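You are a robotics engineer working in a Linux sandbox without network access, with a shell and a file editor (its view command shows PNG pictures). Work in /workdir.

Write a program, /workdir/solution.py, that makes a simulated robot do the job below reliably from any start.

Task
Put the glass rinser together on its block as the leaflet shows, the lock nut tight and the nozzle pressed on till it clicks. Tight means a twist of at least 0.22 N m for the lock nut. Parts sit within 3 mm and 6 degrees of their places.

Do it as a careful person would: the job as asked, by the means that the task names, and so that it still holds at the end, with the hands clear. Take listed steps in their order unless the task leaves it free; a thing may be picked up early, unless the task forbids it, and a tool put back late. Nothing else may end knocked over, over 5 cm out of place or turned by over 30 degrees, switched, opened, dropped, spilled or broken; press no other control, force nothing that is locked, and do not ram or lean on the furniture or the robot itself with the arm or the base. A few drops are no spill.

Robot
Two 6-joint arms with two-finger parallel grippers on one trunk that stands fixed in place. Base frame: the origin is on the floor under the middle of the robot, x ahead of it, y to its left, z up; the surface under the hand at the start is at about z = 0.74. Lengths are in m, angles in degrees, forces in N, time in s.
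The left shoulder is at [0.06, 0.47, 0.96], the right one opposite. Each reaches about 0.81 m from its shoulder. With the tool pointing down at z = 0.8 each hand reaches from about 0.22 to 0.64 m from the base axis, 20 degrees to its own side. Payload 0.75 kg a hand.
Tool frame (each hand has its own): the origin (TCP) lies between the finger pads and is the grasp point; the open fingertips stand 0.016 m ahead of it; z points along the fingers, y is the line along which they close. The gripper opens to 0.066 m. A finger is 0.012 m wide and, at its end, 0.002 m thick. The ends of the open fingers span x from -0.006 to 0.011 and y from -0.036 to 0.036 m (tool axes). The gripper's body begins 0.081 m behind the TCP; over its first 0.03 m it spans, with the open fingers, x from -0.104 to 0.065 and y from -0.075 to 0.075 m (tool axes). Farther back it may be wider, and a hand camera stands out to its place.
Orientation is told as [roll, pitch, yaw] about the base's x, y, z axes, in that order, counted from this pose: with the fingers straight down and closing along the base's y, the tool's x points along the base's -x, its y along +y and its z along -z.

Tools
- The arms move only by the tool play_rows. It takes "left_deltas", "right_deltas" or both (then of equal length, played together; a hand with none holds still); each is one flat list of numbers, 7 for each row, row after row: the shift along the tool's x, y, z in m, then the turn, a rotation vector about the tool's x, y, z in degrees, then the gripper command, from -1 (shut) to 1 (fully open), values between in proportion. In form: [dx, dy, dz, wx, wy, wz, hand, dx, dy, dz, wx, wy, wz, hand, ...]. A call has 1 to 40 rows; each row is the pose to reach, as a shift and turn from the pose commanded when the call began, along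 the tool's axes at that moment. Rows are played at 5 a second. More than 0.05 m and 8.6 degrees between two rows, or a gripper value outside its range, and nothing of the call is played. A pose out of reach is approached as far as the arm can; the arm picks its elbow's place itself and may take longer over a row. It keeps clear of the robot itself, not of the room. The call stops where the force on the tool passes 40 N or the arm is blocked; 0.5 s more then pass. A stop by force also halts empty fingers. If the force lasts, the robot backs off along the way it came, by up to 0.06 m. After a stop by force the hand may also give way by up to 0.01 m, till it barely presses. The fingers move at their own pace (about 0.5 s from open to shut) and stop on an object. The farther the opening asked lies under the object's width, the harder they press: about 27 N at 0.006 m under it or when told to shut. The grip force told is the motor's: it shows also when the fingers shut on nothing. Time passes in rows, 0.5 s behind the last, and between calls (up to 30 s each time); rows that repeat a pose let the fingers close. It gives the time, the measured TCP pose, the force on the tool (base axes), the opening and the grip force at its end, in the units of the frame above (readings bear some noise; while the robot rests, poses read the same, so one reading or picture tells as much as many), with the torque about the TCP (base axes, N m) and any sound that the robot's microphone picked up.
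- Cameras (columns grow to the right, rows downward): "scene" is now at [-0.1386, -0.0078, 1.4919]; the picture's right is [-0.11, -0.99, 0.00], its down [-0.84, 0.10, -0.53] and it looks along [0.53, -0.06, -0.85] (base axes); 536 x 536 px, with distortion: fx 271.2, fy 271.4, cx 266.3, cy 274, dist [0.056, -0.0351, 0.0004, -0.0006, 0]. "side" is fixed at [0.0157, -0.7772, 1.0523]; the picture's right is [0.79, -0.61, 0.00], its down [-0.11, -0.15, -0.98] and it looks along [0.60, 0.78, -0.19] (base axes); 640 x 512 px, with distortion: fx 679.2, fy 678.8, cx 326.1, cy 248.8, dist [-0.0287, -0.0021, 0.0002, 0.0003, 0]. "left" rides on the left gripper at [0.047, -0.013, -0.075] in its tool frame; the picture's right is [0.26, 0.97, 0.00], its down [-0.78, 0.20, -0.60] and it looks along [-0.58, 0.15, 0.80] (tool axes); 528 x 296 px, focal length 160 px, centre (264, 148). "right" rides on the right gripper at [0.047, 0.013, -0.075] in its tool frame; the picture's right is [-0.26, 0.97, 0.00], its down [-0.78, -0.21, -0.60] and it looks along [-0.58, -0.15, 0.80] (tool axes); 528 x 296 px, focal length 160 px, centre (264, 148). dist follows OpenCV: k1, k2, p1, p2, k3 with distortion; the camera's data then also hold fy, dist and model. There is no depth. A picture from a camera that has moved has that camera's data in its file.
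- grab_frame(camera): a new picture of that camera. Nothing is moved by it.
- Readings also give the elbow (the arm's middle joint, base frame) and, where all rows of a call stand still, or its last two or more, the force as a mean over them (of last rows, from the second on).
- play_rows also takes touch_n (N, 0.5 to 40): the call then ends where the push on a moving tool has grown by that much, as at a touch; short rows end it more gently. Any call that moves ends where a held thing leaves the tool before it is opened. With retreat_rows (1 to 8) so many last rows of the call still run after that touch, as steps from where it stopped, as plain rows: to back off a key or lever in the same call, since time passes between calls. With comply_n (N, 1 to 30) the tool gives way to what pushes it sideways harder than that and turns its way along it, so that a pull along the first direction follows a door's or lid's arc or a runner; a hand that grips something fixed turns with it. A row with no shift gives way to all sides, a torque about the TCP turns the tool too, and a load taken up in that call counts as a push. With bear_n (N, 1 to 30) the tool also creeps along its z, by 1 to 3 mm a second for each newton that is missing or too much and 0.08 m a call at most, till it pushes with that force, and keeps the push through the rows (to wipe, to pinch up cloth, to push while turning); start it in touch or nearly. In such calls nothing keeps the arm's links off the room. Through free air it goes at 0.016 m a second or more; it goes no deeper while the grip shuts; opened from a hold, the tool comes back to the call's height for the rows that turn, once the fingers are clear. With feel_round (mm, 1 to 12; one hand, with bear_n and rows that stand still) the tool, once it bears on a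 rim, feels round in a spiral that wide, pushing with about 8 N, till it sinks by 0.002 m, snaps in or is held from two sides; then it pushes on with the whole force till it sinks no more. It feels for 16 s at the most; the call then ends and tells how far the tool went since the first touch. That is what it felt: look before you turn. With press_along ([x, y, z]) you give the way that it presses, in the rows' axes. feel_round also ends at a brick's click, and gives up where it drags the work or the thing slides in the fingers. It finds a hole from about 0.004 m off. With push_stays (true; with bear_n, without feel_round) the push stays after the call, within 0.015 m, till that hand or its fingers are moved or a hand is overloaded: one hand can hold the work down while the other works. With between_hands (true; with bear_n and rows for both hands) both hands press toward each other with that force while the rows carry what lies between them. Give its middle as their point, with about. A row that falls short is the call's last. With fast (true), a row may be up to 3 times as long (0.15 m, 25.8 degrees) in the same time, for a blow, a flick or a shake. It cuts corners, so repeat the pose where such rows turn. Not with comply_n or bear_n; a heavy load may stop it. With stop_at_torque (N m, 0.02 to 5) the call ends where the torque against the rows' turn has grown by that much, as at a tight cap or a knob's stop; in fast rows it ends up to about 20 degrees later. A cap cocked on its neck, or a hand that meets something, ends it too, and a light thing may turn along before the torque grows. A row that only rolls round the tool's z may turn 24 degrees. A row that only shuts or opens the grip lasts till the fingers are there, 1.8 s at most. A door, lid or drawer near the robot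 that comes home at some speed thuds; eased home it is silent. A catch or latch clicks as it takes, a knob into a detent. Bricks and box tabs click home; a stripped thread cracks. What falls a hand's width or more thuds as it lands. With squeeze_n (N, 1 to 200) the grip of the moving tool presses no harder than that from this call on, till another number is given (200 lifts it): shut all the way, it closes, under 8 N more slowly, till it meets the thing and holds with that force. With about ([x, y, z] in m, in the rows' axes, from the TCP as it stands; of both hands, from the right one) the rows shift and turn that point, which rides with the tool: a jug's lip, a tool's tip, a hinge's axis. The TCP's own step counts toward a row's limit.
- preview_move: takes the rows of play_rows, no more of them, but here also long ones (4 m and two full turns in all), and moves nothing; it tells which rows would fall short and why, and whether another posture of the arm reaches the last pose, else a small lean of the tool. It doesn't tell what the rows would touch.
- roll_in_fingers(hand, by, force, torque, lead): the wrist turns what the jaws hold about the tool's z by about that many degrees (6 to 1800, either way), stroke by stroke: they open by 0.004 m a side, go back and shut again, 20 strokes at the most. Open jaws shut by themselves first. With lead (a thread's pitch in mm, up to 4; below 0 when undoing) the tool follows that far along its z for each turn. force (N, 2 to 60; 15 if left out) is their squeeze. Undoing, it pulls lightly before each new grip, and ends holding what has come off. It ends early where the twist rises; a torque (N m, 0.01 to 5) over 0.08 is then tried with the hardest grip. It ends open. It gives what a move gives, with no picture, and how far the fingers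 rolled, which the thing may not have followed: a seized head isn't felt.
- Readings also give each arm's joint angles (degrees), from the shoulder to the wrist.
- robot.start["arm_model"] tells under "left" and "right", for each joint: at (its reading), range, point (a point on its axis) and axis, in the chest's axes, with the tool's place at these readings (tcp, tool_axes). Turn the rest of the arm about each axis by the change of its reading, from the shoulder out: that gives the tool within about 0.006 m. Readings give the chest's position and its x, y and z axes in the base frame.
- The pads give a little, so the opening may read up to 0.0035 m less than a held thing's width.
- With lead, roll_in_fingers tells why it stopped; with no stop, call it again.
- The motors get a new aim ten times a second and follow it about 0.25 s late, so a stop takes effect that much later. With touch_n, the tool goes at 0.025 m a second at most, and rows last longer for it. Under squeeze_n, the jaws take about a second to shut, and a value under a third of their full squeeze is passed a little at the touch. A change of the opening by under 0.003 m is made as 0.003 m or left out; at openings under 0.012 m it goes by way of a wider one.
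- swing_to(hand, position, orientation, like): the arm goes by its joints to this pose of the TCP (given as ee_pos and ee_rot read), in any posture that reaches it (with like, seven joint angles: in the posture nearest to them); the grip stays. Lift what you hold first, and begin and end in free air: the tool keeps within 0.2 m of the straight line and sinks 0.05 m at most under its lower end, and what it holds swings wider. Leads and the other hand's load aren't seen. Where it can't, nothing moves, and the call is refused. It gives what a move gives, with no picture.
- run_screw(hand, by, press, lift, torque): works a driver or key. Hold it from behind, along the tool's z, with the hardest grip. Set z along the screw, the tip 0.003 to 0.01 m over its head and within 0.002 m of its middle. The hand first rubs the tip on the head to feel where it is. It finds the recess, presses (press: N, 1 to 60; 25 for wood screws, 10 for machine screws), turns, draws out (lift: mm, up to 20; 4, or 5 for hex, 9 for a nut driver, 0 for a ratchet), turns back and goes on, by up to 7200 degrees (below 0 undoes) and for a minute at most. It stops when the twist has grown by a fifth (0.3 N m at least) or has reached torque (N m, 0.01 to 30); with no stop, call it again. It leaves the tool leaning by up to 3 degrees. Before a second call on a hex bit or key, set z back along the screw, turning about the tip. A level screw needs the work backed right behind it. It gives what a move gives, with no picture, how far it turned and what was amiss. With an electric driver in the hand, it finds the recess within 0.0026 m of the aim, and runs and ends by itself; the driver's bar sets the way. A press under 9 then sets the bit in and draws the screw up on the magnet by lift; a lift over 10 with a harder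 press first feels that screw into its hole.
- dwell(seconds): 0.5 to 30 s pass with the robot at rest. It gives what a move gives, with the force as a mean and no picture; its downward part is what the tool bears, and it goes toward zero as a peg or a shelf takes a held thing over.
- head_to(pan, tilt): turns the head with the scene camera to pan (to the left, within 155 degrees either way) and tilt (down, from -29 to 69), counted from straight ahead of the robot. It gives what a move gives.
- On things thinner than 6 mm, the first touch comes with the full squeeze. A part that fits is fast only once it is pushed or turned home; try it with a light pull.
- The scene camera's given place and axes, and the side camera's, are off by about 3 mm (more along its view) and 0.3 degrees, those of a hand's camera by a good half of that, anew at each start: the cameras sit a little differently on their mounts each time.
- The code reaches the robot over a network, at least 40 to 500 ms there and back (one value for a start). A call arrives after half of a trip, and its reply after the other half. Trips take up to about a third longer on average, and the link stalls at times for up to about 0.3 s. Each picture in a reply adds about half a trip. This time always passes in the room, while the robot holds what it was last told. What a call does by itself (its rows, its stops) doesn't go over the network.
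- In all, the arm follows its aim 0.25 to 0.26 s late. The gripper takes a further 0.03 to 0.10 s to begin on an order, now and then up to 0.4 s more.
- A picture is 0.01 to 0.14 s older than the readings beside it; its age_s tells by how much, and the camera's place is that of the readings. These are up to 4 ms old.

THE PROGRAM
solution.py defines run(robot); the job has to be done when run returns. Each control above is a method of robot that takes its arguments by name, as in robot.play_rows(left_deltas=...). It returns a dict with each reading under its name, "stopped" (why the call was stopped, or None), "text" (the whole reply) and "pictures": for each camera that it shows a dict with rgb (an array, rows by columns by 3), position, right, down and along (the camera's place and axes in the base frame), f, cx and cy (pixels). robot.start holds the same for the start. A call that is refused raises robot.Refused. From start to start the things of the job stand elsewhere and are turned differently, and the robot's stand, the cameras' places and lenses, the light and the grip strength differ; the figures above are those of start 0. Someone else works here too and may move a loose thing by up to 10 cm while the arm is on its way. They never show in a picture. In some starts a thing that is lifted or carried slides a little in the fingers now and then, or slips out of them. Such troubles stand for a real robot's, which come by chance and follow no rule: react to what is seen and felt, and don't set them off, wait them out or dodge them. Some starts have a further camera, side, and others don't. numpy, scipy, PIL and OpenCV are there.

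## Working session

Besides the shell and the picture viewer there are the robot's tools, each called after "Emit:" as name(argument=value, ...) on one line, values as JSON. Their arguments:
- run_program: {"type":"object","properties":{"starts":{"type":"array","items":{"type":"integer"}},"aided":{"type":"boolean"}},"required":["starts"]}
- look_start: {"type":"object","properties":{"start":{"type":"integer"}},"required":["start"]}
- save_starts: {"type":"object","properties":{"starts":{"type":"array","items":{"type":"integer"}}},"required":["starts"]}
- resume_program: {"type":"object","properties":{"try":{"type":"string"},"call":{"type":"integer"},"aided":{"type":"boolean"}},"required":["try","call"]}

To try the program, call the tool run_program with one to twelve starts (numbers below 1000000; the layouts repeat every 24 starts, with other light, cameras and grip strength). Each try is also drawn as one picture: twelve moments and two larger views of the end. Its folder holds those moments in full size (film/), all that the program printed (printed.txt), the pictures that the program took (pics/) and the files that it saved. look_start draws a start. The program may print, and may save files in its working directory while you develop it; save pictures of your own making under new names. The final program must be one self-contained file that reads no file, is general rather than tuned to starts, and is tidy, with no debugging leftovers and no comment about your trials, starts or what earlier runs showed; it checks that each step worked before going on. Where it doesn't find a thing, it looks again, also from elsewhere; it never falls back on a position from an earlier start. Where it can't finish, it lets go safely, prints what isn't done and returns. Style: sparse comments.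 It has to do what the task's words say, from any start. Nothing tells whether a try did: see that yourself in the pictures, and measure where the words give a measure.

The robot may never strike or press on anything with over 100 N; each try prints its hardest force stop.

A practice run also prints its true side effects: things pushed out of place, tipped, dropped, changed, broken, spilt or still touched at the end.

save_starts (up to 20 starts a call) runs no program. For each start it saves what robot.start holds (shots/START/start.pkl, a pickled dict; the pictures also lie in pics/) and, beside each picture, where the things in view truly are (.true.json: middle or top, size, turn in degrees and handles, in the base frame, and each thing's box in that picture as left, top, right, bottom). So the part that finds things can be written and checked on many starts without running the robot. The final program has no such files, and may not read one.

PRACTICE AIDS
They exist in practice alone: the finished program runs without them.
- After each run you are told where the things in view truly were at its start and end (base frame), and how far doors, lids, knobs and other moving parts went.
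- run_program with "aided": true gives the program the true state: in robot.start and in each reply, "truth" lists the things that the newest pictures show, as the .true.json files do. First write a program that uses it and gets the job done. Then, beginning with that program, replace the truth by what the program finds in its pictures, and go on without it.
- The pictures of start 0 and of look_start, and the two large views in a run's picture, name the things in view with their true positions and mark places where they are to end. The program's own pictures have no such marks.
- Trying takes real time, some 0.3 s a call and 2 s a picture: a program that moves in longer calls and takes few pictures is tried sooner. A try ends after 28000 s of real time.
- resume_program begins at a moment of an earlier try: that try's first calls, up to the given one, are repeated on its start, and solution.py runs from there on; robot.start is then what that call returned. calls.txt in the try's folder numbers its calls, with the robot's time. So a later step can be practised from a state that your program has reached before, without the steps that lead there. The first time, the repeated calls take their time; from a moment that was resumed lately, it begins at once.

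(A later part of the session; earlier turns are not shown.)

```bash
cd /workdir/src; cat arm.py grasp.py shapes.py kin.py devlog.py devtail.py
```

```text
# ---------------------------------------------------------------- arms
SAG = np.array([0, 2.55, 2.1, 3, 3, 0]) * DEG
FRICTION = np.array([0.3, 0.25, 0.25, 0.05, 0.1, 0.2]) * DEG
LOAD_FRICTION = np.array([0, 1.0, 0.8, 0, 0, 0]) * DEG
STIFFNESS = np.array([90, 265, 227, 40, 37, 20])
OPEN = 0.066


class Mishap(Exception):
    """A step went wrong, and may be tried again."""


def between(start, goal, shares):
    turn, shift = rotvec(goal[:3, :3] @ start[:3, :3].T), goal[:3, 3] - start[:3, 3]
    return [frame(rot(turn * s) @ start[:3, :3], start[:3, 3] + shift * s) for s in shares]


def steps(start, goal, length, angle):
    step = inverse(start) @ goal
    return int(np.ceil(max(np.linalg.norm(step[:3, 3]) / length, np.linalg.norm(rotvec(step[:3, :3])) / angle, 1e-6)))


def eased(start, goal, speed):
    t = np.linspace(0, 1, max(steps(start, goal, speed * 0.2 / 1.5, 7 * DEG / 1.5), 2) + 1)[1:]
    return between(start, goal, 3 * t ** 2 - 2 * t ** 3)


class Arm:
    """Brings a soft arm to true poses, by aiming ahead of its sag and friction."""

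    def __init__(self, robot, hand):
        self.robot, self.hand, self.reply = robot, hand, robot.start
        picture = robot.start['pictures'][hand]
        self.linkage = Linkage(hand, inverse(read_pose(robot.start, hand)) @ camera_pose(picture))
        self.aim, self.goal, self.opening, self.snapped = self.q, self.q, OPEN, False
        self.trim, self.way, self.borne = np.zeros(3), np.zeros(6), np.zeros(6)

    @property
    def q(self):
        return joints(self.hand, read_pose(self.reply, self.hand))

    @property
    def pose(self):
        return self.linkage.tool(self.q)

    @property
    def target(self):
        return self.linkage.tool(self.goal)

    @property
    def width(self):
        return self.reply[self.hand + '_grip_width']

    @property
    def twist(self):
        return self.reply[self.hand + '_moment'][2]

    def lead(self, q, push=(0, 0, 0)):
        """How far the aim has to lie ahead of the joints, for them to go on turning and to push with that force."""
        tool, points, axes = chain(self.hand, q)
        lever = np.cross(axes, points[3] + 0.1 * tool[:3, 2] - points)[:, 2]
        return (SAG * lever + self.way * (FRICTION + LOAD_FRICTION * abs(lever)) - self.borne +
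                np.cross(axes, tool[:3, 3] - points) @ push / STIFFNESS)

    def command(self, control, **arguments):
        self.reply = getattr(self.robot, control)(**arguments)
        self.snapped |= any(line.startswith('heard') and ('snap' in line or 'click' in line)
                            for line in self.reply['text'].splitlines())
        if self.reply['stopped']:
            self.aim, self.goal, self.way = self.q, self.q, np.zeros(6)
            self.borne = self.borne + self.lead(self.q)
            if 'stop_at_torque' not in arguments:
                raise Mishap(self.reply['stopped'])

    def play(self, aims, turn=8.3 * DEG, **options):
        start = last = forward(self.hand, self.aim)
        poses = []
        for T in [forward(self.hand, aim) for aim in aims]:
            poses += between(last, T, np.linspace(0, 1, steps(last, T, 0.048, turn) + 1)[1:])
            last = T
        for first in range(0, len(poses), 40):
            rows = []
            for T in poses[first:first + 40]:
                step = inverse(start) @ T
                rows += [*step[:3, 3], *np.degrees(rotvec(step[:3, :3])), 2 * self.opening / OPEN - 1]
            self.command('play_rows', **{self.hand + '_deltas': [float(v) for v in rows]}, **options)
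            start = T
        self.aim = aims[-1]

    def follow(self, poses, pushes=(0, 0, 0), rest=1, **options):
        last, aims = self.goal, []
        for T, push in zip(poses, np.broadcast_to(pushes, (len(poses), 3))):
            self.goal = self.linkage.readings(T)
            turning = abs(self.goal - last) > 0.02 * DEG
            self.way, last = np.where(turning, np.sign(self.goal - last), self.way), np.where(turning, self.goal, last)
            q = self.linkage.readings(shifted(T, rot_z(self.goal[0]) @ self.trim))
            aims.append(q + self.lead(q, push))
        self.robot.note.update(goal=self.goal, way=self.way, aim=aims[-1], hand=self.hand, trim=self.trim)  # dev
        self.play(aims + aims[-1:] * rest, **options)

    def move(self, *goals, speed=0.2, **options):
        self.follow(sum((eased(a, b, speed) for a, b in zip((self.target,) + goals, goals)), []), **options)

    def miss(self, point):
        return apply(self.pose, point) - apply(self.target, point)

    def settle(self, goal, point, within, hop, tries=10):
        """Come down on the goal again and again, till this point of the tool lands close enough to its place."""
        aside = rot_z(self.goal[0])[:, 1] * 0.3 * MM
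        for k in range(tries):
            self.move(shifted(goal, hop + aside), goal, speed=0.03)
            miss = self.miss(point)
            self.trim = np.clip(self.trim - 0.5 * np.clip(miss @ rot_z(self.goal[0]), -3 * MM, 3 * MM), -6 * MM, 6 * MM)
            say('    settle', miss @ rot_z(self.goal[0]) / MM, 'trim', self.trim / MM)  # dev
            if np.linalg.norm(miss * [1, 1, 0.3]) < within * (1 + 1.5 * (k / tries) ** 2):
                break

    def press(self, *forces):
        """Bear down with one force after the other, from the height that the tool has reached."""
        here = shifted(self.target, UP * self.miss(np.zeros(3)))
        self.goal = self.linkage.readings(shifted(here, UP * 5 * MM))
        self.follow([here] * len(forces), -np.outer(forces, UP))

    def relax(self):
        """Stop aiming ahead of the friction, so that the arm does not creep on while the fingers work."""
        self.way = np.zeros(6)
        self.follow([self.target])

    def swing(self, goal):
        self.goal, self.way = self.linkage.readings(goal), np.zeros(6)
        self.borne, self.trim = np.zeros(6), np.zeros(3)
        self.aim = self.goal + self.lead(self.goal)
        T = forward(self.hand, self.aim)
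        angles = Rotation.from_matrix(T[:3, :3] @ DOWN_POSE).as_euler('xyz', degrees=True)
        self.command('swing_to', hand=self.hand, position=T[:3, 3].tolist(), orientation=angles.tolist())

    def roll(self, by, rate, **options):
        rows = [[0, 0, 0, 0, 0, float(a / DEG), 2 * self.opening / OPEN - 1]
                for a in np.linspace(0, by, max(int(np.ceil(abs(by) / (0.2 * rate))), 1) + 1)[1:]]
        self.aim, self.goal = self.aim + np.eye(6)[5] * by, self.goal + np.eye(6)[5] * by
        self.command('play_rows', **{self.hand + '_deltas': sum(rows, [])}, **options)

    def grip(self, opening, **options):
        self.opening = opening
        self.play([self.aim] * 2, **options)

# ---------------------------------------------------------------- holds
# hand: the one that looks for it first; width, pad: its width and the pads' height where it is held;
# on: the part that it goes on; entry, depths, seat: the height over the table where its foot meets that part,
# the stages by which it is led on from there, and where it ends. In mm and N.
Part = namedtuple('Part', 'hand width pad squeeze on entry depths seat')
PARTS = {'body': Part('left', 25, 37, 25, 'block', 40, (6, 11), 26),
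         'ball': Part('left', 12, 6, 8, 'body', 76, (0,), 30),
         'spring': Part('left', 12, 12, 6, 'body', 76, (5,), 42),
         'plunger': Part('left', 9, 45, 15, 'body', 76, (6, 14), 60),
         'seal': Part('left', 50, 1.5, 5, 'body', 76, (7, 16), 56),
         'dish': Part('right', 4, 10, 27, 'body', 76, (4, 12), 60),
         'washer': Part('left', 40, 1, 10, 'body', 76, (7,), 64),
         'nut': Part('left', 38, 7, 20, 'body', 76, (3,), 75),
         'boot': Part('left', 27, 9, 6, 'plunger', 96, (5, 12), 79),
         'star': Part('right', 7, 2, 27, 'plunger', 114, (6, 14), 95.5),
         'nozzle': Part('right', 17, 9, 27, 'plunger', 114, (3,), 104)}
TIP, PAD = np.array([1, 0, 16.6]) * MM, np.array([1, 0, 12.6]) * MM
HOUSINGS = [np.array(list(product(*spans))) * MM for spans in (((-104, 68), (-75, 75), (-150, -81)),
                                                                ((30, 68), (-38, 38), (-81, -62)))]
BULK = np.array(list(product((-58, 15), (-49, 49), (-141, -97)))) * MM
DECK_EDGE = np.array([0.194, np.inf, 0.878])
REACH = 0.586
STATION = np.array([0.335, 0.005, TABLE])


def gripper(*openings):
    """Convex pieces that hold the hand while its fingers go between these openings; the blades come first."""
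    return [np.vstack([both_fingers(piece, w)[side] for w in openings]) for piece in FINGER for side in (0, 1)] + HOUSINGS


def slant(T):
    return np.arccos(np.clip(-T[2, 2], -1, 1))


def strain(arm, T):
    """How awkward a pose is for the arm, which has to keep the bulk of its hand off the robot's own deck."""
    q = arm.linkage.readings(T)
    gap = (apply(forward(arm.hand, q) if T[0, 3] < 0.4 else T, BULK) - DECK_EDGE).max(1).min() / MM
    q = q / DEG
    if (stretch(arm.hand, T) > REACH or gap < 3 or q[1] > 68 or q[2] > 155 or not 15 < q[4] < 115 or
            abs(q[3]) > 100 or abs(q[5]) > 125):
        return np.inf
    return 0.03 * abs(q[5]) + 0.03 * abs(q[3]) + 0.3 * max(35 - q[4], 0) + 0.6 * max(20 - gap, 0)


def facing(hand, p, distance, turn=0.0, lean=0.0, yaw=None):
    """The tool pointing at p from that far, leaning more if the arm's reach asks for it."""
    for tilt in np.arange(lean, 70 * DEG, DEG):
        T = tool_pose(p, bearing(hand, p) if yaw is None else yaw, tilt) @ frame(rot_z(-turn), [0, 0, -distance])
        if stretch(hand, T) < REACH - 5 * MM:
            break
    return T


def setting(arm, held, p, yaws=np.arange(0, 360, 10) * DEG):
    """The easiest turn in which the hand can lower a part upright through p, and its strain."""
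    strains = [max(strain(arm, frame(rot_z(yaw), p + UP * z) @ inverse(held)) for z in (0.012, -0.012)) for yaw in yaws]
    return rot_z(yaws[np.argmin(strains)]), min(strains)


def holds(hand, thing):
    """Tool poses in the part's own frame, with the pads on it."""
    pad = UP * PARTS[thing.name].pad * MM
    for yaw in np.arange(0, 360, 72 if thing.name == 'star' else 10) * DEG:
        out = {'dish': [0, 0.0606 * SIDE[hand], 0], 'star': [0.023, 0, 0]}.get(thing.name, [0, 0, 0])
        for lean in np.arange(-20, 45, 4) if upright(thing.pose) else np.arange(-135, 136, 5):
            yield tool_pose(pad + rot_z(yaw) @ out, yaw, lean * DEG) @ frame(p=-PAD)


def fit_to_mount(arm, name, hold, leeway=0):
    """Whether the part can go on the stack as it is held."""
    most = {'nozzle': 10, 'spring': 58, 'plunger': 58, 'body': 58, 'boot': 52}.get(name, 45) + leeway
    return slant(hold) < most * DEG and setting(arm, inverse(hold), STATION + UP * PARTS[name].entry * MM)[1] < 20 + leeway


def best_hold(arm, thing, bench, clear_of_floor):
    """The hold and the opening that keep the hand farthest from other things, at the least lean."""
    width, options = PARTS[thing.name].width * MM, []
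    floor = bench.floor(thing.middle[None], thing.name)[0]
    points = bench.obstacles(thing)
    points = points[near(thing.middle, 0.2, points)]
    for gap, gap_cost in ((6 * MM, 0), (3.5 * MM, 4)):
        opening = max(width + 2 * gap, 13 * MM)
        pieces = gripper(width, opening)
        planes = [ConvexHull(piece).equations for piece in pieces]
        for hold, aside in product(holds(arm.hand, thing), (0, -2.5, 2.5)):
            T = thing.pose @ hold @ frame(p=[aside * MM, 0, 0])
            if slant(T) < 45 * DEG and abs(T[2, 1]) < 0.4:
                lift = max(floor + clear_of_floor - apply(T, np.vstack(pieces[:2]))[:, 2].min(), 0)
                T = shifted(T, UP * lift)
                cost = (max(strain(arm, T), strain(arm, shifted(T, UP * 0.02))) + 30 * abs(T[2, 1]) + gap_cost +
                        (0.1 * slant(T) + 0.2 * slant(hold)) / DEG + 0.4 * (lift / MM) ** 2 + 2 * abs(aside))
                if cost < np.inf and apply(T, np.vstack(pieces[2:]))[:, 2].min() > floor + 8 * MM:
                    options.append((cost, T, opening, planes))
    best = np.inf, None, None
    for cost, T, opening, planes in sorted(options, key=lambda option: option[0]):
        if cost > best[0]:
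            break
        seen, hold = apply(inverse(T), points), inverse(thing.pose) @ T
        clear = min((seen @ p[:, :3].T + p[:, 3]).max(1).min() - 3 * MM * (k > 1) for k, p in enumerate(planes))
        cost += 1.5 * max(5 - clear / MM, 0) ** 2
        if cost < best[0]:
            cost += 25 * (not fit_to_mount(arm, thing.name, hold))
        if cost < best[0]:
            best = cost, hold, opening
            info = clear / MM, slant(T) / DEG, slant(hold) / DEG, joints(arm.hand, T)[5] / DEG, opening / MM, apply(hold, PAD) / MM  # dev
    if best[1] is None:
        raise Mishap(f'the {thing.name} lies out of reach')
    say('  hold cost', best[0], 'clear, slant, lean, q5, opening, pad', *info)  # dev
    return best[1:]

# ---------------------------------------------------------------- the parts


def polygon(corners, z):
    return [[(*a, z), (*b, z)] for a, b in zip(corners, np.roll(corners, -1, 0))]


def hexagon(flats):
    return [flats / np.sqrt(3) * rot_z((k + 0.5) * np.pi / 3)[:2, 0] for k in range(6)]


def tray_rim(x, y, z, corner=20):
    return ([[(s * x, corner - y, z), (s * x, y - corner, z)] for s in (-1, 1)] +
            [[(corner - x, s * y, z), (x - corner, s * y, z)] for s in (-1, 1)])


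def star_pads(near, far, half, z):
    edges = [[(near, half, z), (far, half, z)], [(near, -half, z), (far, -half, z)], [(far, -half, z), (far, half, z)]]
    return np.concatenate([np.array(edges) @ rot_z(k * 0.4 * np.pi).T for k in range(5)])


class Tray(Shape):
    def curves(self, eye):
        """Each side shows its foot from outside and its lip from inside."""
        outside = [(eye - lip[0]) @ unit(lip.mean(0) * [1, 1, 0]) > 0.1 * eye[2] for lip in self.lines[:4]]
        return [], [self.lines[i + 4 * int(out)] for i, out in enumerate(outside)]


def ring(inner, outer, height, **more):
    return Shape([(0, inner, outer), (height, inner, outer)], **more)


TRAY = Tray(lines=tray_rim(132.6, 122.6, 11.6) + tray_rim(132.7, 122.7, 0.4))
CARD = [(0, -210, 0), (0, 210, 0), (135, 210, 265), (135, -210, 265)]
LEAFLET = Shape(lines=list(zip(CARD, np.roll(CARD, 1, 0))))
CARD_FACE = np.vstack([np.linspace((0, y, 0), (135, y, 265), 25) for y in range(-210, 211, 12)]) * MM
# The cups and ribs of the left tray.
FITTINGS = np.vstack([ring(0, r, top).skin + np.array([x, y, 0]) * MM
                      for x, y, r, top in ((0, 80, 11, 16), (-80.5, 70, 10, 9), (-80, 0, 6, 8))] +
                     [Shape(lines=[[(-15, y + side, z), (15, y + side, z)] for side in (-2.5, 2.5) for z in (8, 13)]).skin
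                      for y in (19, -15, -62, -90)])
DISH_FLOOR = ring(0, 55, 4).skin
SHAPES = {
    'block': Shape([(2, 0, 59.7), (39, 0, 59.7)], polygon(hexagon(30), 39.7)),
    'body': Shape([(0, 0, 13.8), (26.4, 0, 13.8), (26.4, 0, 20), (29.5, 0, 20), (29.5, 7.8, 12.4), (47.5, 7.8, 12.4),
                   (50, 7.8, 11.35)], polygon(hexagon(28), 0) + [[(*c, 0), (*c, 26.4)] for c in hexagon(28)],
                  faint=[(0, 1), (1, 1), (4, 0), (5, 0), (5, 1)]),
    'ball': Shape([(0, 0, 2), (3, 0, 5), (9, 0, 5), (12, 0, 2)], sphere=(6, 5.8), faint=[(k, 1) for k in range(4)]),
    'spring': ring(4.5, 6, 18),
    'plunger': Shape([(0, 0, 6.9), (36, 0, 6.9), (36, 0, 4.5), (52.7, 0, 4.5), (54, 0, 3.5)]),
    'seal': ring(13, 24.8, 4),
    'dish': Shape([(0, 13, 63.6), (4, 13, 63.6), (4, 60.8, 63.6), (20, 60.8, 63.6)], faint=[(1, 1), (2, 1)]),
    'washer': ring(12.85, 19.8, 3),
    'nut': ring(12.66, 18.65, 12),
    'boot': ring(7.2, 13.4, 16),
    'star': ring(4.8, 11.8, 8, lines=star_pads(16, 47.5, 3, 7), faint=[(0, 0), (0, 1)]),
    'nozzle': Shape([(0, 0, 8.4), (14.5, 0, 8.4), (23, 0, 2)], sphere=(14.5, 8.4), faint=[(1, 1), (2, 1)])}
from collections import namedtuple
from itertools import product

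import cv2
import numpy as np
from scipy.spatial import ConvexHull
from scipy.spatial.transform import Rotation

# ---------------------------------------------------------------- geometry
UP = np.array([0.0, 0.0, 1.0])
DOWN_POSE = np.diag([-1.0, 1.0, -1.0])
SIDE = {'left': 1.0, 'right': -1.0}
UPPER, CRANK, FORE, HAND = 0.30585, np.radians(11.227), 0.3, 0.1997


def rot(vector):
    return cv2.Rodrigues(np.asarray(vector, float))[0]


def rotvec(R):
    return Rotation.from_matrix(R).as_rotvec()


def rot_y(a):
    c, s = np.cos(a), np.sin(a)
    return np.array([[c, 0, s], [0, 1, 0], [-s, 0, c]])


def rot_z(a):
    c, s = np.cos(a), np.sin(a)
    return np.array([[c, -s, 0], [s, c, 0], [0, 0, 1]])


def frame(R=np.eye(3), p=(0, 0, 0)):
    T = np.eye(4)
    T[:3, :3], T[:3, 3] = R, p
    return T


def inverse(T):
    return frame(T[:3, :3].T, -T[:3, :3].T @ T[:3, 3])


def apply(T, points):
    return np.asarray(points) @ T[:3, :3].T + T[:3, 3]


def shifted(T, by):
    return frame(T[:3, :3], T[:3, 3] + by)


def wrap(angle, period=2 * np.pi):
    return (angle + period / 2) % period - period / 2


def unit(v):
    return v / np.maximum(np.linalg.norm(v, axis=-1, keepdims=True), 1e-12)


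def shoulder(hand):
    return np.array([0.06, 0.47 * SIDE[hand], 0.96])


def chain(hand, q):
    """Tool frame, and the points and axes of the six joints."""
    p = shoulder(hand)
    R1 = rot_z(q[0])
    elbow = p + R1 @ rot_y(q[1] + CRANK)[:, 2] * UPPER
    R3 = R1 @ rot_y(q[1] + q[2])
    wrist = elbow + R3[:, 2] * FORE
    R5 = R3 @ rot_z(q[3]) @ rot_y(q[4])
    tool = frame(R5 @ rot_z(q[5]), wrist + R5[:, 2] * HAND)
    points = np.array([p, p, elbow, wrist, wrist, wrist])
    axes = np.array([UP, R1[:, 1], R1[:, 1], R3[:, 2], R5[:, 1], R5[:, 2]])
    return tool, points, axes


def forward(hand, q):
    return chain(hand, q)[0]


def stretch(hand, T):
    return np.linalg.norm(T[:3, 3] - HAND * T[:3, 2] - shoulder(hand))


def joints(hand, T):
    w = T[:3, 3] - HAND * T[:3, 2] - shoulder(hand)
    d = min(np.linalg.norm(w), UPPER + FORE - 1e-6)
    q0 = np.arctan2(w[1], w[0])
    bend = np.arccos((d * d - UPPER ** 2 - FORE ** 2) / (2 * UPPER * FORE))
    lean = np.arctan2(np.hypot(w[0], w[1]), w[2]) - np.arctan2(FORE * np.sin(bend), UPPER + FORE * np.cos(bend))
    M = (rot_z(q0) @ rot_y(lean + bend)).T @ T[:3, :3]
    return np.array([q0, lean - CRANK, bend + CRANK, np.arctan2(M[1, 2], M[0, 2]),
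                     np.arccos(np.clip(M[2, 2], -1, 1)), np.arctan2(M[2, 1], -M[2, 0])])


def read_pose(reply, hand):
    R = Rotation.from_euler('xyz', reply[hand + '_ee_rot'], degrees=True).as_matrix()
    return frame(R @ DOWN_POSE, reply[hand + '_ee_pos'])


def tool_pose(p, yaw, lean=0.0):
    """Fingers down, leaning so that they point along yaw; they close across it."""
    return frame(rot_z(yaw) @ rot_y(-lean) @ DOWN_POSE, p)


def bearing(hand, p):
    return np.arctan2(p[1] - shoulder(hand)[1], p[0] - shoulder(hand)[0])

import pickle, time, base64, traceback
STATE = None
LINES = []
def say(*a):
    LINES.append(' '.join(np.array2string(np.asarray(x, float), precision=1, suppress_small=True, max_line_width=200) if isinstance(x, np.ndarray) else '%.4g' % x if isinstance(x, float) else str(x) for x in a))
def fmt(T): return '%s tilt %s' % ((T[:3, 3] * 1e3).round(1), np.degrees(np.arcsin(np.clip(T[:2, 2], -1, 1))).round(1))
NAMES={'holding block':'block','valve body':'body','valve ball':'ball','valve spring':'spring','plunger':'plunger','rubber seal':'seal','drip dish':'dish','fibre washer':'washer','lock nut':'nut','rubber boot':'boot','press star':'star','spray nozzle':'nozzle'}
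TRUTH = {}
def tpose(n):
    t=TRUTH[n]; return frame(rot_z(np.radians(t['yaw']+90*(n[:4]=='tray'))),[*t['centre'][:2],t['foot_top_z'][0]])
def tr(n):
    t=TRUTH.get(n); return '<%s %s %s t%s y%s>'%(n,[round(v*1e3) for v in t['centre']],[round(v*1e3) for v in t['foot_top_z']],t['tilt'],t['yaw']) if t else ''
class Logged:
    def __init__(s, robot):
        s.r = robot; s.start = robot.start; s.Refused = robot.Refused; s.log = [('start', {}, s.strip(robot.start), {})]; s.note = {}; s.t0 = time.time(); s.states = {}
    def strip(s, r):
        for t in r.get('truth',[]):
            n='tray'+'LR'[t['centre'][1]<0] if t['name']=='parts tray' else NAMES.get(t['name'])
            if n: TRUTH[n]=t
        d = {k: v for k, v in r.items() if k not in ('pictures',)}
        d['pictures'] = {c: {k: v for k, v in p.items() if k != 'rgb'} for c, p in r.get('pictures', {}).items()}
        return d
    def __getattr__(s, n):
        f = getattr(s.r, n)
        def g(**k):
            r = f(**k); s.note['wall'] = time.time() - s.t0; s.log.append((n, k, s.strip(r), dict(s.note)))
            for l in r.get('text', '').split('\n'):
                if not l.startswith(('left_', 'right_', 'left j', 'right j', 'chest', 'head', 'time', 'taken', 'stops so')) and l: say('   !', len(s.log) - 1, l)
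            return r
        return g
    def save(s):
        pickle.dump(s.log, open('log.pkl', 'wb')); pickle.dump(s.states, open('states.pkl', 'wb')); open('dev.txt', 'w').write('\n'.join(LINES) + '\nwall %d sim %s\n' % (time.time() - s.t0, [e[2]['time_s'] for e in s.log if 'time_s' in e[2]][-1]))

# dev tail
def off(t, view=None):
    P = t.placed(view) if view else t.pose; T = TRUTH.get(t.name)
    if not T: return ''
    m = apply(P, UP * t.shape.height / 2 + [.0045 * (t.name == 'star'), 0, 0]); s = 'at %s err %s tilt %.0f/%s' % (np.round(np.array(T['centre']) * 1e3).astype(int), ((m - T['centre']) * 1e3).round(1), np.degrees(np.arccos(np.clip(P[2, 2], -1, 1))), T['tilt'])
    return s + (' yawerr %.0f' % wrap(heading(P) / DEG - T['yaw'], 60) if t.name in HEXAGONS else '')
def report(b, n):
    say('  found' if n in b.things else '  NOT found', n, off(b[n]) if n in b.things else tr(n), *['%d,%d%s' % (e * 100, c * 100, '' if upright(t.pose) else 'L') for e, c, t in sorted(b.tried, key=lambda x: -x[0] ** 2 * x[1])[:3]])
def _keep(s, tag):
    tag = tag.replace('fit the ', '').replace(' ', '_'); s.robot.note['tag'] = tag; b = s.bench
    while tag in s.robot.states: tag += '+'
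    s.robot.states[tag] = pickle.dumps(dict(call=len(s.robot.log) - 1, tag=tag, things={t.name: (t.pose, t.hand) for t in b}, whites=b.whites, stack=b.stack, hand=s.arm.hand, truth=TRUTH,
        job={k: v for k, v in s.__dict__.items() if k not in ('robot', 'bench', 'arms', 'arm', 'held', 'stack_views')},
        arms={h: dict(d={k: v for k, v in a.__dict__.items() if k not in ('robot', 'linkage')}, m=a.linkage.told_mount, v=[a.linkage.offsets.value, a.linkage.foot_error.value, a.linkage.mount_error.value]) for h, a in s.arms.items()}))
    say('STATE', tag, len(s.robot.log) - 1, 't', s.arm.reply['time_s']); s.robot.save()
    if tag == UNTIL: raise SystemExit
def _restore(s, S):
    b = s.bench; TRUTH.update(S['truth'])
    for h, d in S['arms'].items():
        a = s.arms[h]; a.__dict__.update(d['d']); a.linkage = l = Linkage(h, d['m']); l.offsets.value, l.foot_error.value, l.mount_error.value = d['v']
    for n, (P, h) in S['things'].items():
        t = b.things[n] = Thing(n, SHAPES.get(n, LEAFLET if n == 'leaflet' else TRAY), P, h)
        if h: s.held = t
    b.whites, b.stack, s.arm = S['whites'], S['stack'], s.arms[S['hand']]; s.__dict__.update(S['job'])
def _resume(s, todo):
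    global JOB
    JOB = s
    if not STATE: return todo
    _restore(s, STATE); tag = STATE['tag'].rstrip('+').replace('_held', '').replace('click', 'nozzle')
    return todo[[t[0].replace('fit the ', '').replace(' ', '_') for t in todo].index(tag):]
Job.keep, Job.resume = _keep, _resume
if STATE:
    def _arm(s, robot, hand): s.robot, s.hand, s.snapped = robot, hand, False
    Arm.__init__ = _arm
UNTIL = None
_run = run
def run(robot):
    robot = Logged(robot)
    try:
        _run(robot)
    except SystemExit: pass
    except Exception: say(traceback.format_exc()); print('CRASH')
    finally: robot.save()
```

```bash
cd /workdir/src; sed -n 262,318p job.py; cat ../dev/seqs.py ../dev/boot.py ../dev/sum.py ../dev/mk.py ../dev/ed.py
```

```text
            raise Mishap(f'the {self.held.name} has slipped out')
        edges, pose = self.fit_hold(view, aside, MM, 1.5 if COLOURS[self.held.name] == 'steel' else 3)
        if edges < 0.5:
            better, moved = self.fit_hold(view, MM, 5 * MM, 13)
            if better > edges + 0.17:
                self.hold = pose = moved
        self.held.put(pose)

    def let_go(self):
        arm, thing = self.arm, self.held
        if thing:
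            thing.hand, self.held = None, None
            thing.put(arm.pose @ thing.pose)
        if arm.opening == 0:
            arm.grip(np.clip(arm.width + 0.01, 0.014, OPEN))
        self.rise()
        arm.opening = OPEN

    def set_aside(self):
        """Put the part down on the free table: upright if the hold allows it, else with its top toward the arm."""
        arm, thing = self.arm, self.held
        others = self.bench.obstacles(thing)
        spot = max((np.array([0.34, y * SIDE[arm.hand], TABLE]) for y in (0.17, 0.21, 0.25, 0.29, 0.33)),
                   key=lambda p: min(np.linalg.norm((others - p)[:, :2], axis=1).min(), 0.06))
        tilt = 0 if slant(inverse(thing.pose)) < 40 * DEG or thing.name not in LYING else LYING[thing.name] * DEG
        poses = [frame(rot_z(bearing(arm.hand, spot)) @ rot_y(-tilt) @ rot_z(yaw), spot) @ inverse(thing.pose)
                 for yaw in np.arange(0, 360, 5) * DEG]
        T = min(poses, key=lambda T: strain(arm, T) + slant(T) / DEG)
        T = shifted(T, UP * (TABLE + MM - apply(T, np.vstack(gripper(arm.width) + [apply(thing.pose, thing.shape.skin)]))[:, 2].min()))
        self.travel(shifted(T, UP * 0.01))
        arm.move(T, speed=0.03)
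        self.let_go()

    # ------------------------------------------------------------ the stack
    @property
    def axis(self):
        """Where the stack stands on the table."""
        name = [name for name in ('block', 'body', 'dish') if name in self.bench.stack][-1]
        return np.r_[self.bench[name].pose[:2, 3], TABLE]

    def over_stack(self, name):
        return name in self.bench.things and near(self.axis, 0.02, self.bench[name].middle)

    def view_stack(self):
        """Look down on the stack from two places."""
        T = self.lifted(facing(self.arm.hand, self.axis, 0), max(self.bench.ceiling(self.axis, self.axis), TABLE + 0.07) + 0.02)
        self.stack_views = []
        for ahead in (0.038, 0):
            self.travel(self.lifted(T @ frame(p=[-ahead, 0, 0]), 0))
            self.stack_views.append(self.look())

    def follow_stack(self):
        """Bring the places of the mounted parts up to date."""
        bench = self.bench
        for name in bench.stack:
            if name not in ('ball', 'spring') and max(Sighting(v, bench[name], bench).share for v in self.stack_views) > 0.15:
                edges = bench.fit(bench[name], self.stack_views, 3 * MM, 0, 3 * DEG * (name in ('plunger', 'star')))
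import re,glob,sys
rows={}
for r in sys.argv[1:]:
  for f in sorted(glob.glob('/workdir/runs/%s_*/dev.txt'%r)):
    part=None; cur=None
    for l in open(f):
        if l.startswith('STATE'): part=l.split()[1].rstrip('+').replace('_held',''); cur=None
        if l.startswith('  down'):
            if cur is None: cur=[f.split('start')[1].split('/')[0]+':']; rows.setdefault(part,[]).append(cur)
            cur.append('%.0f'%(10*float(l.split()[3]))+',')
        if l.startswith('CAUGHT'): cur[-1]=cur[-1][:-1]+'X'
        if l.startswith('MISHAP') and cur: cur.append('!')
for p,R in rows.items(): print(p,' '.join(''.join(c).rstrip(',') for c in R))
from util import *
for d in sorted(glob.glob(f'/workdir/runs/{sys.argv[1]}_start*')):
    run=os.path.basename(d); T={}; out=[]; last=None; lt=None
    for i,(n,k,r,note) in enumerate(load(run)):
        for t in r.get('truth',[]): T[t['name']]=t
        b=T.get('rubber boot'); u=T.get('lock nut')
        if n=='grab_frame' and b and u and .82<b['centre'][2]<.834 and abs(b['centre'][1]-u['centre'][1])<.004:
            key=(round(b['centre'][2]*1e3)-800,b['tilt'],int(wrap(b['yaw']-u['yaw'],36)))
            tag=note['tag'].rstrip('+')
            if last is None or key[0]!=last[0] or abs(key[1]-last[1])>2 or abs(key[2]-last[2])>2:
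                out.append(('' if tag==lt else tag[:6]+' ')+'%d/t%d/y%d/p%d'%(*key,T['plunger']['tilt'])); last=key; lt=tag
    if out: print(run[9:],' '.join(out[:9]))
# sum.py runprefix : one short report a try
from util import *
import re
N={'valve body':791,'valve ball':776,'valve spring':791,'plunger':827,'rubber seal':798,'drip dish':810,'fibre washer':805.5,'lock nut':813,'rubber boot':827,'press star':840,'spray nozzle':856}
for d in sorted(glob.glob(f'/workdir/runs/{sys.argv[1]}_start*'),key=lambda d:int(d.split('start')[1])):
    n=int(d.split('start')[1]); txt=open(d+'/dev.txt').read().split('\n'); out=[]; tag=''
    for l in txt:
        if l.startswith('STATE'): tag=l.split()[1]
        if l.startswith('MISHAP'): out.append(f'{tag}: {l[7:55]}')
        elif 'Error' in l: out.append(l[:100])
        elif re.match(r'\s+!',l) and 'snap' not in l and 'torque grew' not in l: out.append(tag+l[2:75])
        elif l.startswith('CAUGHT'): out.append(l)
        elif l.startswith('  lifted?'): out.append('nosnap')
        elif l.startswith('  search'): out.append('search')
        elif l.startswith('  moved'): out.append(l.strip())
    print(f'== {n} (L{n%24}) {txt[-2]} | '+open(d+'/printed.txt').read()[:110].strip()); 
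    o=[]
    for x in out:
        if o and o[-1][0]==x: o[-1][1]+=1
        else: o.append([x,1])
    if o: print('   '+'; '.join(x+(f' x{k}' if k>1 else '') for x,k in o)[:int(sys.argv[2]) if len(sys.argv)>2 else 600])
import sys,pickle,base64
# mk.py [@run:tag] [until=tag] [+extra]
files='kin vis shapes search arm grasp devlog job devtail'.split()+[a[1:] for a in sys.argv[1:] if a[0]=='+']
s=''.join(open(f'/workdir/src/{f}.py').read() for f in files)
for a in sys.argv[1:]:
    if a[0]=='@':
        run,tag=a[1:].split(':'); b=pickle.load(open(f'/workdir/runs/{run}/states.pkl','rb'))[tag]
        s=s.replace('STATE = None','STATE = pickle.loads(base64.b64decode(%r))'%base64.b64encode(b)); print('resume',run,'call',pickle.loads(b)['call']+len(open(f'/workdir/runs/{run}/calls.txt').readlines())-len(pickle.load(open(f'/workdir/runs/{run}/log.pkl','rb')))+1)
    if a.startswith('until='): s=s.replace('UNTIL = None','UNTIL = %r'%a[6:])
open('/workdir/solution.py','w').write(s); compile(s,'solution','exec')
def sub(f,a,b):
    f='/workdir/src/'+f+'.py'; s=open(f).read(); assert s.count(a)==1,(f,a,s.count(a)); open(f,'w').write(s.replace(a,b))
def redef(f,name,new):
    """replace a function or method by name"""
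    import re
    f='/workdir/src/'+f+'.py'; L=open(f).read().split('\n'); i=[k for k,l in enumerate(L) if re.match(r'\s*def %s\('%name,l)]; assert len(i)==1,(name,i); i=i[0]
    ind=len(L[i])-len(L[i].lstrip()); j=i+1
    while j<len(L) and (not L[j].strip() or len(L[j])-len(L[j].lstrip())>ind): j+=1
    while not L[j-1].strip(): j-=1
    if not new:
        while j<len(L)-1 and not L[j].strip(): j+=1
    open(f,'w').write('\n'.join(L[:i]+(new.strip('\n').split('\n') if new else [])+L[j:]))
```

```bash
cd /workdir; python3 dev/seqs.py 045 | cut -c1-260
```

```text
body 100:49X55X61X62X52X34X54X56X! 100:58X60X55X63X57X60X66X52X! 100:-8,-8 101:13,10 84:-1,14 87:8,8 90:1,1 92:43X50X2,7 93:-0,0 95:36X34X31,83X30,31 96:17,8 97:42X59X6,15 98:50X7,12 99:35X38X-4,8
ball 100:-7 101:13 84:-1 87:7 90:4 92:18 93:10 95:-7 96:-4 97:-7 98:6 99:-5
spring 100:29 101:13 84:2 87:2 90:10 92:21 93:-4 95:-2 96:12 97:-12 98:25 99:-27
plunger 100:-9,17 101:17,-1 84:10,27 87:10,17 90:30,45 92:5,4 93:11,18 95:62X16,-0 96:13,-21 97:14,-13 98:18,13 99:26,26
seal 100:39X45X4,92X8,101X32,88X1,79X24,72X130X! 101:5,-2 84:-4,-25 87:7,27 90:-2,19 92:12,2 93:14,92X98X142X99X104X100X89X88X! 93:39X12,2 95:8,28 96:-14,5 97:-1,17 98:17,10 99:49X4,25
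dish 101:-3,8 84:-4,3 87:13,-1 90:19,-13 92:-49,-17 93:21,3 95:-1,-10 96:20,-2 97:35X-12,15 98:18,-6 99:8,-8
washer 101:48X14 84:37X37X37X39X39X34 87:20 90:42X42X42X41X45X43X41X42X! 90:45X44X46X43X36X51X43X45X! 90:41X44X45X44X42X46X45X42X! 90:45X42X49X42X54X45X56X56X! 90:45X53X53X54X51X48X45X56X! 92:41X17 93:5 95:14 96:21 97:5 98:18 99:53X37X-4
nut 101:14 84:29 87:26 92:26 93:32 95:23 96:20 97:37 98:22 99:17
boot 101:-15,-19 84:-0,54X13,3 87:-19,4 92:-2,30 93:-3,-6 95:19,62X2,8 96:30,58X-7,10 97:33X22,59X13,2 98:3,10 99:-13,-3
star 101:11,17 93:16,27 97:-21,5
nozzle 101:19 101:76 93:20 97:6
```

```bash
cd /workdir; awk '/STATE washer /,0' runs/045_start90/dev.txt | grep -v settle | head -24 | cut -c1-200; echo; awk '/STATE washer /,/STATE nut /' runs/045_start84/dev.txt | grep -v settle | head -40 | cut -c1-200
```

```text
STATE washer 271 t 606.1
  stack body 0.7213 at [347  -4 791] err [-3.5  1.5  0. ] tilt 0/0 yawerr 0
  stack plunger 0.5888 at [347  -3 827] err [-2.   1.8  0. ] tilt 4/4
  stack dish 0.7707 at [346  -5 810] err [-2.5  2.2  0. ] tilt 0/0
  found washer at [538  79 754] err [-3.7  2.5  0.5] tilt 0/0 78,77 40,53 18,11
  hold cost 8.679 clear, slant, lean, q5, opening, pad 3.966 16 16 60.59 52 [-0. -0.  1.]
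  over washer 0.6833 at [538  79 754] err [-3.9  2.6  0.5] tilt 0/0
  at washer 0.6625 at [538  79 754] err [-4.1  2.5  0.5] tilt 0/0
  grip 37.7 8.7
  in hand [-0.4  0.   0.8 -0.5  0.5  0. ] 0.7496 at [540  77 785] err [-4.4  2.4 -0.8] tilt 1/1
STATE washer_held 289 t 652.6
  in hand [-0.2  0.1 -0.1  0.3 -0.4 -0. ] 0.6801 at [346  -3 874] err [-2.8  1.7  1.7] tilt 1/1
  in hand [-0.4 -0.1  0.6  0.1 -0.4  0. ] 0.5971 at [347  -5 827] err [-3.   1.6  0.1] tilt 0/1
  in hand [-0.2  0.2  0.5  0.6 -0.5 -0. ] 0.609 at [347  -5 814] err [-3.3  1.8  0.7] tilt 1/1
  down 7 short 4.213 [ 0.1 -1.   4. ] [-2.1, 2.5, 8.3]
CAUGHT washer
  in hand [-0.2  0.1  0.5  0.7 -0.4 -0. ] 0.6071 at [349  -5 823] err [-3.3  1.8  0.9] tilt 0/1
  in hand [-0.4  0.1  0.6  0.6 -0.5 -0. ] 0.6061 at [347  -5 814] err [-3.3  1.9  0.7] tilt 0/1
  down 7 short 4.156 [ 0.3 -0.9  4.3] [0.2, 0.0, 8.0]
CAUGHT washer
  in hand [-0.2  0.1  0.5  0.7 -0.3 -0. ] 0.6014 at [347  -5 822] err [-3.3  2.5  0.9] tilt 0/1
  in hand [-0.3  0.   0.5  0.7 -0.6  0. ] 0.6947 at [347  -4 814] err [-3.7  1.2  0.7] tilt 1/1
  down 7 short 4.19 [ 0.1 -0.6  4.3] [0.0, 0.9, 6.8]
CAUGHT washer

STATE washer 263 t 539.3
  stack body 0.6005 at [347   2 791] err [0.4 0.5 0. ] tilt 0/0 yawerr 1
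  stack plunger 0.6879 at [347   4 827] err [ 1.3 -0.4  0. ] tilt 4/4
  stack dish 0.7805 at [348   3 810] err [ 0.1 -0.1  0. ] tilt 0/0
  found washer at [538  79 754] err [-0.1  1.3  0.4] tilt 0/0 76,70 33,56 24,13
  hold cost 7.016 clear, slant, lean, q5, opening, pad 5.379 16 16 60.36 52 [-0.  0.  1.]
  over washer 0.7122 at [538  79 754] err [-0.3  0.8  0.4] tilt 0/0
  at washer 0.7464 at [538  79 754] err [-0.3  1.2  0.4] tilt 0/0
  grip 37.6 8.7
  in hand [-1.5  0.   0.7 -0.3 -0.4 -0. ] 0.7024 at [539  76 786] err [-0.2  0.6 -0.9] tilt 1/1
STATE washer_held 281 t 582.5
  in hand [-0.1  0.  -0.1  0.5 -0.3  0. ] 0.6964 at [347   2 877] err [ 1.2 -0.2 -0.1] tilt 1/0
  in hand [-0.3  0.1  0.3 -0.2 -0.4 -0. ] 0.6276 at [347   2 829] err [ 1.  -0.5  0. ] tilt 1/1
  in hand [-0.2 -0.1  0.2  0.2 -0.3  0. ] 0.6589 at [347   2 814] err [ 1.  -0.2  0.2] tilt 1/0
  down 7 short 3.681 [ 0.8 -0.8  3.6] [0.3, 1.0, 5.5]
CAUGHT washer
  in hand [-0.3  0.1  0.4  0.3 -0.8 -0. ] 0.6232 at [347   3 821] err [ 0.4 -0.8 -0.2] tilt 1/0
  in hand [-0.   0.1  0.1  0.5 -0.3 -0. ] 0.5 at [347   2 814] err [ 0.3 -0.6  0.2] tilt 0/1
  down 7 short 3.721 [ 0.3 -1.7  3.4] [0.3, 0.6, 5.2]
CAUGHT washer
  in hand [ 0.   0.1  0.1 -0.  -0.1 -0. ] 0.6397 at [347   5 820] err [ 0.2 -0.3  0. ] tilt 1/1
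  in hand [-0.1 -0.1  0.1  0.1 -0.8  0. ] 0.6111 at [346   3 814] err [ 1.1 -0.6  0.2] tilt 1/1
  down 7 short 3.673 [-0.  -0.3  3.7] [-1.3, 4.0, 7.1]
CAUGHT washer
  in hand [-0.1  0.   0.2  0.4 -0.9  0. ] 0.6475 at [349   2 823] err [ 0.7 -0.1 -0.7] tilt 0/0
  in hand [-0.1 -0.2  0.1  0.  -1.5  0. ] 0.7077 at [347   2 814] err [ 0.6 -0.3  0.4] tilt 1/1
  down 7 short 3.901 [-0.3 -1.2  3.9] [0.6, 0.0, 5.8]
CAUGHT washer
  in hand [-0.  -0.  -0.   0.2 -0.8  0. ] 0.6304 at [348   1 823] err [ 1.  -0.1  0.6] tilt 0/0
  in hand [-0.  -0.1 -0.1  0.4 -1.1  0. ] 0.6172 at [346   2 814] err [ 0.5 -0.6  0.4] tilt 1/1
  down 7 short 3.913 [-0.1 -0.7  3.9] [0.7, -0.2, 7.1]
CAUGHT washer
  in hand [-0.2  0.1  0.3  0.6 -2.1 -0. ] 0.6187 at [346   2 822] err [ 0.5 -0.5 -0.6] tilt 1/0
  in hand [-0.2 -0.   0.1  0.2 -1.3  0. ] 0.5794 at [346   2 814] err [ 0.9  0.1 -0.1] tilt 1/1
  down 7 short 3.391 [ 0.3 -1.5  3.2] [0.6, -0.2, 7.1]
  SEATED? washer 0.9147 0.9147 tint 0.698282 high 0.6523 at [346   2 805] err [0.5 0.6 1.2] tilt 1/0
  stack body 0.6887 at [347   2 791] err [-0.   0.1  0. ] tilt 0/0 yawerr 1
  stack plunger 0.7057 at [347   3 827] err [ 1.3 -0.1  0. ] tilt 4/4
  stack dish 0.7982 at [347   2 810] err [0.6 0.3 0. ] tilt 0/0
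  stack washer 0.9202 at [346   2 805] err [0.6 0.5 0.5] tilt 0/0
```

```bash
cd /workdir; awk '/STATE nozzle /,0' runs/045_start101/dev.txt | grep -v "  stack" | head -70 | cut -c1-260
```

```text
STATE nozzle 585 t 1166
  found nozzle at [ 462 -223  756] err [-1.   0.5 -0.3] tilt 0/0 79,42 52,16L 44,21L
  hold cost 0.04847 clear, slant, lean, q5, opening, pad 28.07 0 0 1.675 29 [0. 0. 9.]
  over nozzle 0.7532 at [ 462 -223  756] err [-1.8  0.7 -0.3] tilt 0/0
    settle [ 0.  -0.9  0.5] trim [ 1.5 -0.3  2. ]
  at nozzle 0.6554 at [ 462 -223  756] err [-0.9  0.6 -0.3] tilt 0/0
  grip 15.8 24.8
  in hand [-0.4 -0.   0.1 -0.4 -0.4 -0. ] 0.7296 at [ 464 -223  782] err [-1.5  0.8 -0.4] tilt 1/0
STATE nozzle_held 598 t 1197
  in hand [-0.1  0.   0.2 -0.  -0.5 -0. ] 0.6438 at [344   6 879] err [-1.6 -0.1 -0.3] tilt 0/1
  in hand [-0.1  0.   0.4  0.1 -0.8  0. ] 0.6438 at [345   6 878] err [-2.4  0.8 -0.4] tilt 0/1
    settle [ 1.1 -0.2  0.9] trim [ 0.9 -0.2  1.6]
    settle [-0.3  0.  -1.6] trim [ 1.1 -0.2  2.3]
  in hand [ 0.1  0.2  0.3 -0.   0.2 -0. ] 0.6009 at [344   5 865] err [-1.6  0.3 -0.6] tilt 1/1
  down 3 short 1.889 [ 0.4 -0.1  1.8] [1.3, 1.3, 2.3]
STATE click 607 t 1210
  press 10 [0.6 0.8 0.7] [1.4, 3.1, 11.8] <nozzle [343, 8, 860] [847, 872] t1 y-61.0> <plunger [343, 8, 827] [799, 854] t1 y-67.0> <boot [343, 7, 827] [818, 836] t3 y-98.0>
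  lifted? [47.  56.1 52.6 52.8] <star [346, 6, 851] [847, 856] t1 y-25.0>
  press 12 [-0.7 -0.6 -3.6] [1.5, 1.1, 9.3] <nozzle [342, 7, 858] [846, 870] t0 y-53.0> <plunger [343, 7, 826] [799, 853] t2 y-59.0> <boot [343, 7, 827] [819, 835] t1 y-98.0>
   ! 614 heard: snap
  lifted? [32.7 30.6 27.4 32. ] <star [346, 7, 859] [853, 864] t2 y-19.0>
MISHAP the nozzle is not on the plunger
STATE nozzle_held+ 621 t 1227
  in hand [-0.   0.1  0.1  0.1 -0.  -0. ] 0.3587 at [344   6 885] err [-1.7  0.7 -5.8] tilt 1/12
  in hand [-0.7  0.1 -4.8  0.2 -8.  -0. ] 0.7512 at [344   6 885] err [-1.6  1.1 -0.8] tilt 9/12
  in hand [-0.6 -0.1  0.7  0.2 -3.   0. ] 0.6977 at [344   6 881] err [-1.1  1.6 -1.9] tilt 4/10
    settle [ 2.1 -0.4  5.9] trim [-1.1  0.2 -1.5]
    settle [ 1.  -0.3  5.1] trim [-1.6  0.3 -3. ]
    settle [ 0.5 -0.2  4.1] trim [-1.8  0.5 -4.5]
    settle [ 0.8 -0.4  3.2] trim [-2.2  0.7 -6. ]
    settle [ 0.  -0.1  2.1] trim [-2.3  0.7 -6. ]
  in hand [ 0.2  0.2  0.3  0.1  0.5 -0. ] 0.6222 at [342   4 873] err [-1.3  2.  -2.9] tilt 2/18
  down 3 short 7.61 [ 0.4 -0.1  7.3] [2.8, 4.9, 3.4]
STATE click+ 633 t 1243
  press 10 [1.8 0.9 2.9] [0.5, -0.7, 6.4] <nozzle [344, 7, 862] [846, 877] t23 y-57.0> <plunger [353, 19, 835] [807, 863] t32 y-60.0> <boot [341, 4, 827] [814, 841] t22 y-106.0>
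STATE stand_the_nozzle_upright 638 t 1251
  lean [-0.4 -3.3] <nut [343, 7, 813] [807, 819] t0 y109.0> <boot [343, 8, 824] [816, 832] t0 y-107.0> <plunger [247, 166, 776] [749, 803] t143 y155.0> <star [252, 174, 766] [732, 800] t148 y109.0> <nozzle [262, 177, 752] [735, 768] t141 y150.0>
STATE put_the_block_back 642 t 1256
  shoved [340.5  40.8 740. ] 0.6969 at [346  41 810] err [-1.9  0.6 -0. ] tilt 0/0 <block [347, 42, 760] [740, 780] t0 y-83.0>
   ! 650 left hand out of reach, approached as far as the arm can: row 30 (row 30: the arm would meet the robot's body; short by 0.005 m and 0.0 degrees)
  shoved [510.9  40.8 739.9] 0.5965 at [507  25 810] err [-2.4  0.7 -0. ] tilt 0/0 <block [508, 26, 760] [740, 780] t0 y-84.0>
wall 1863 sim 1314.1
```

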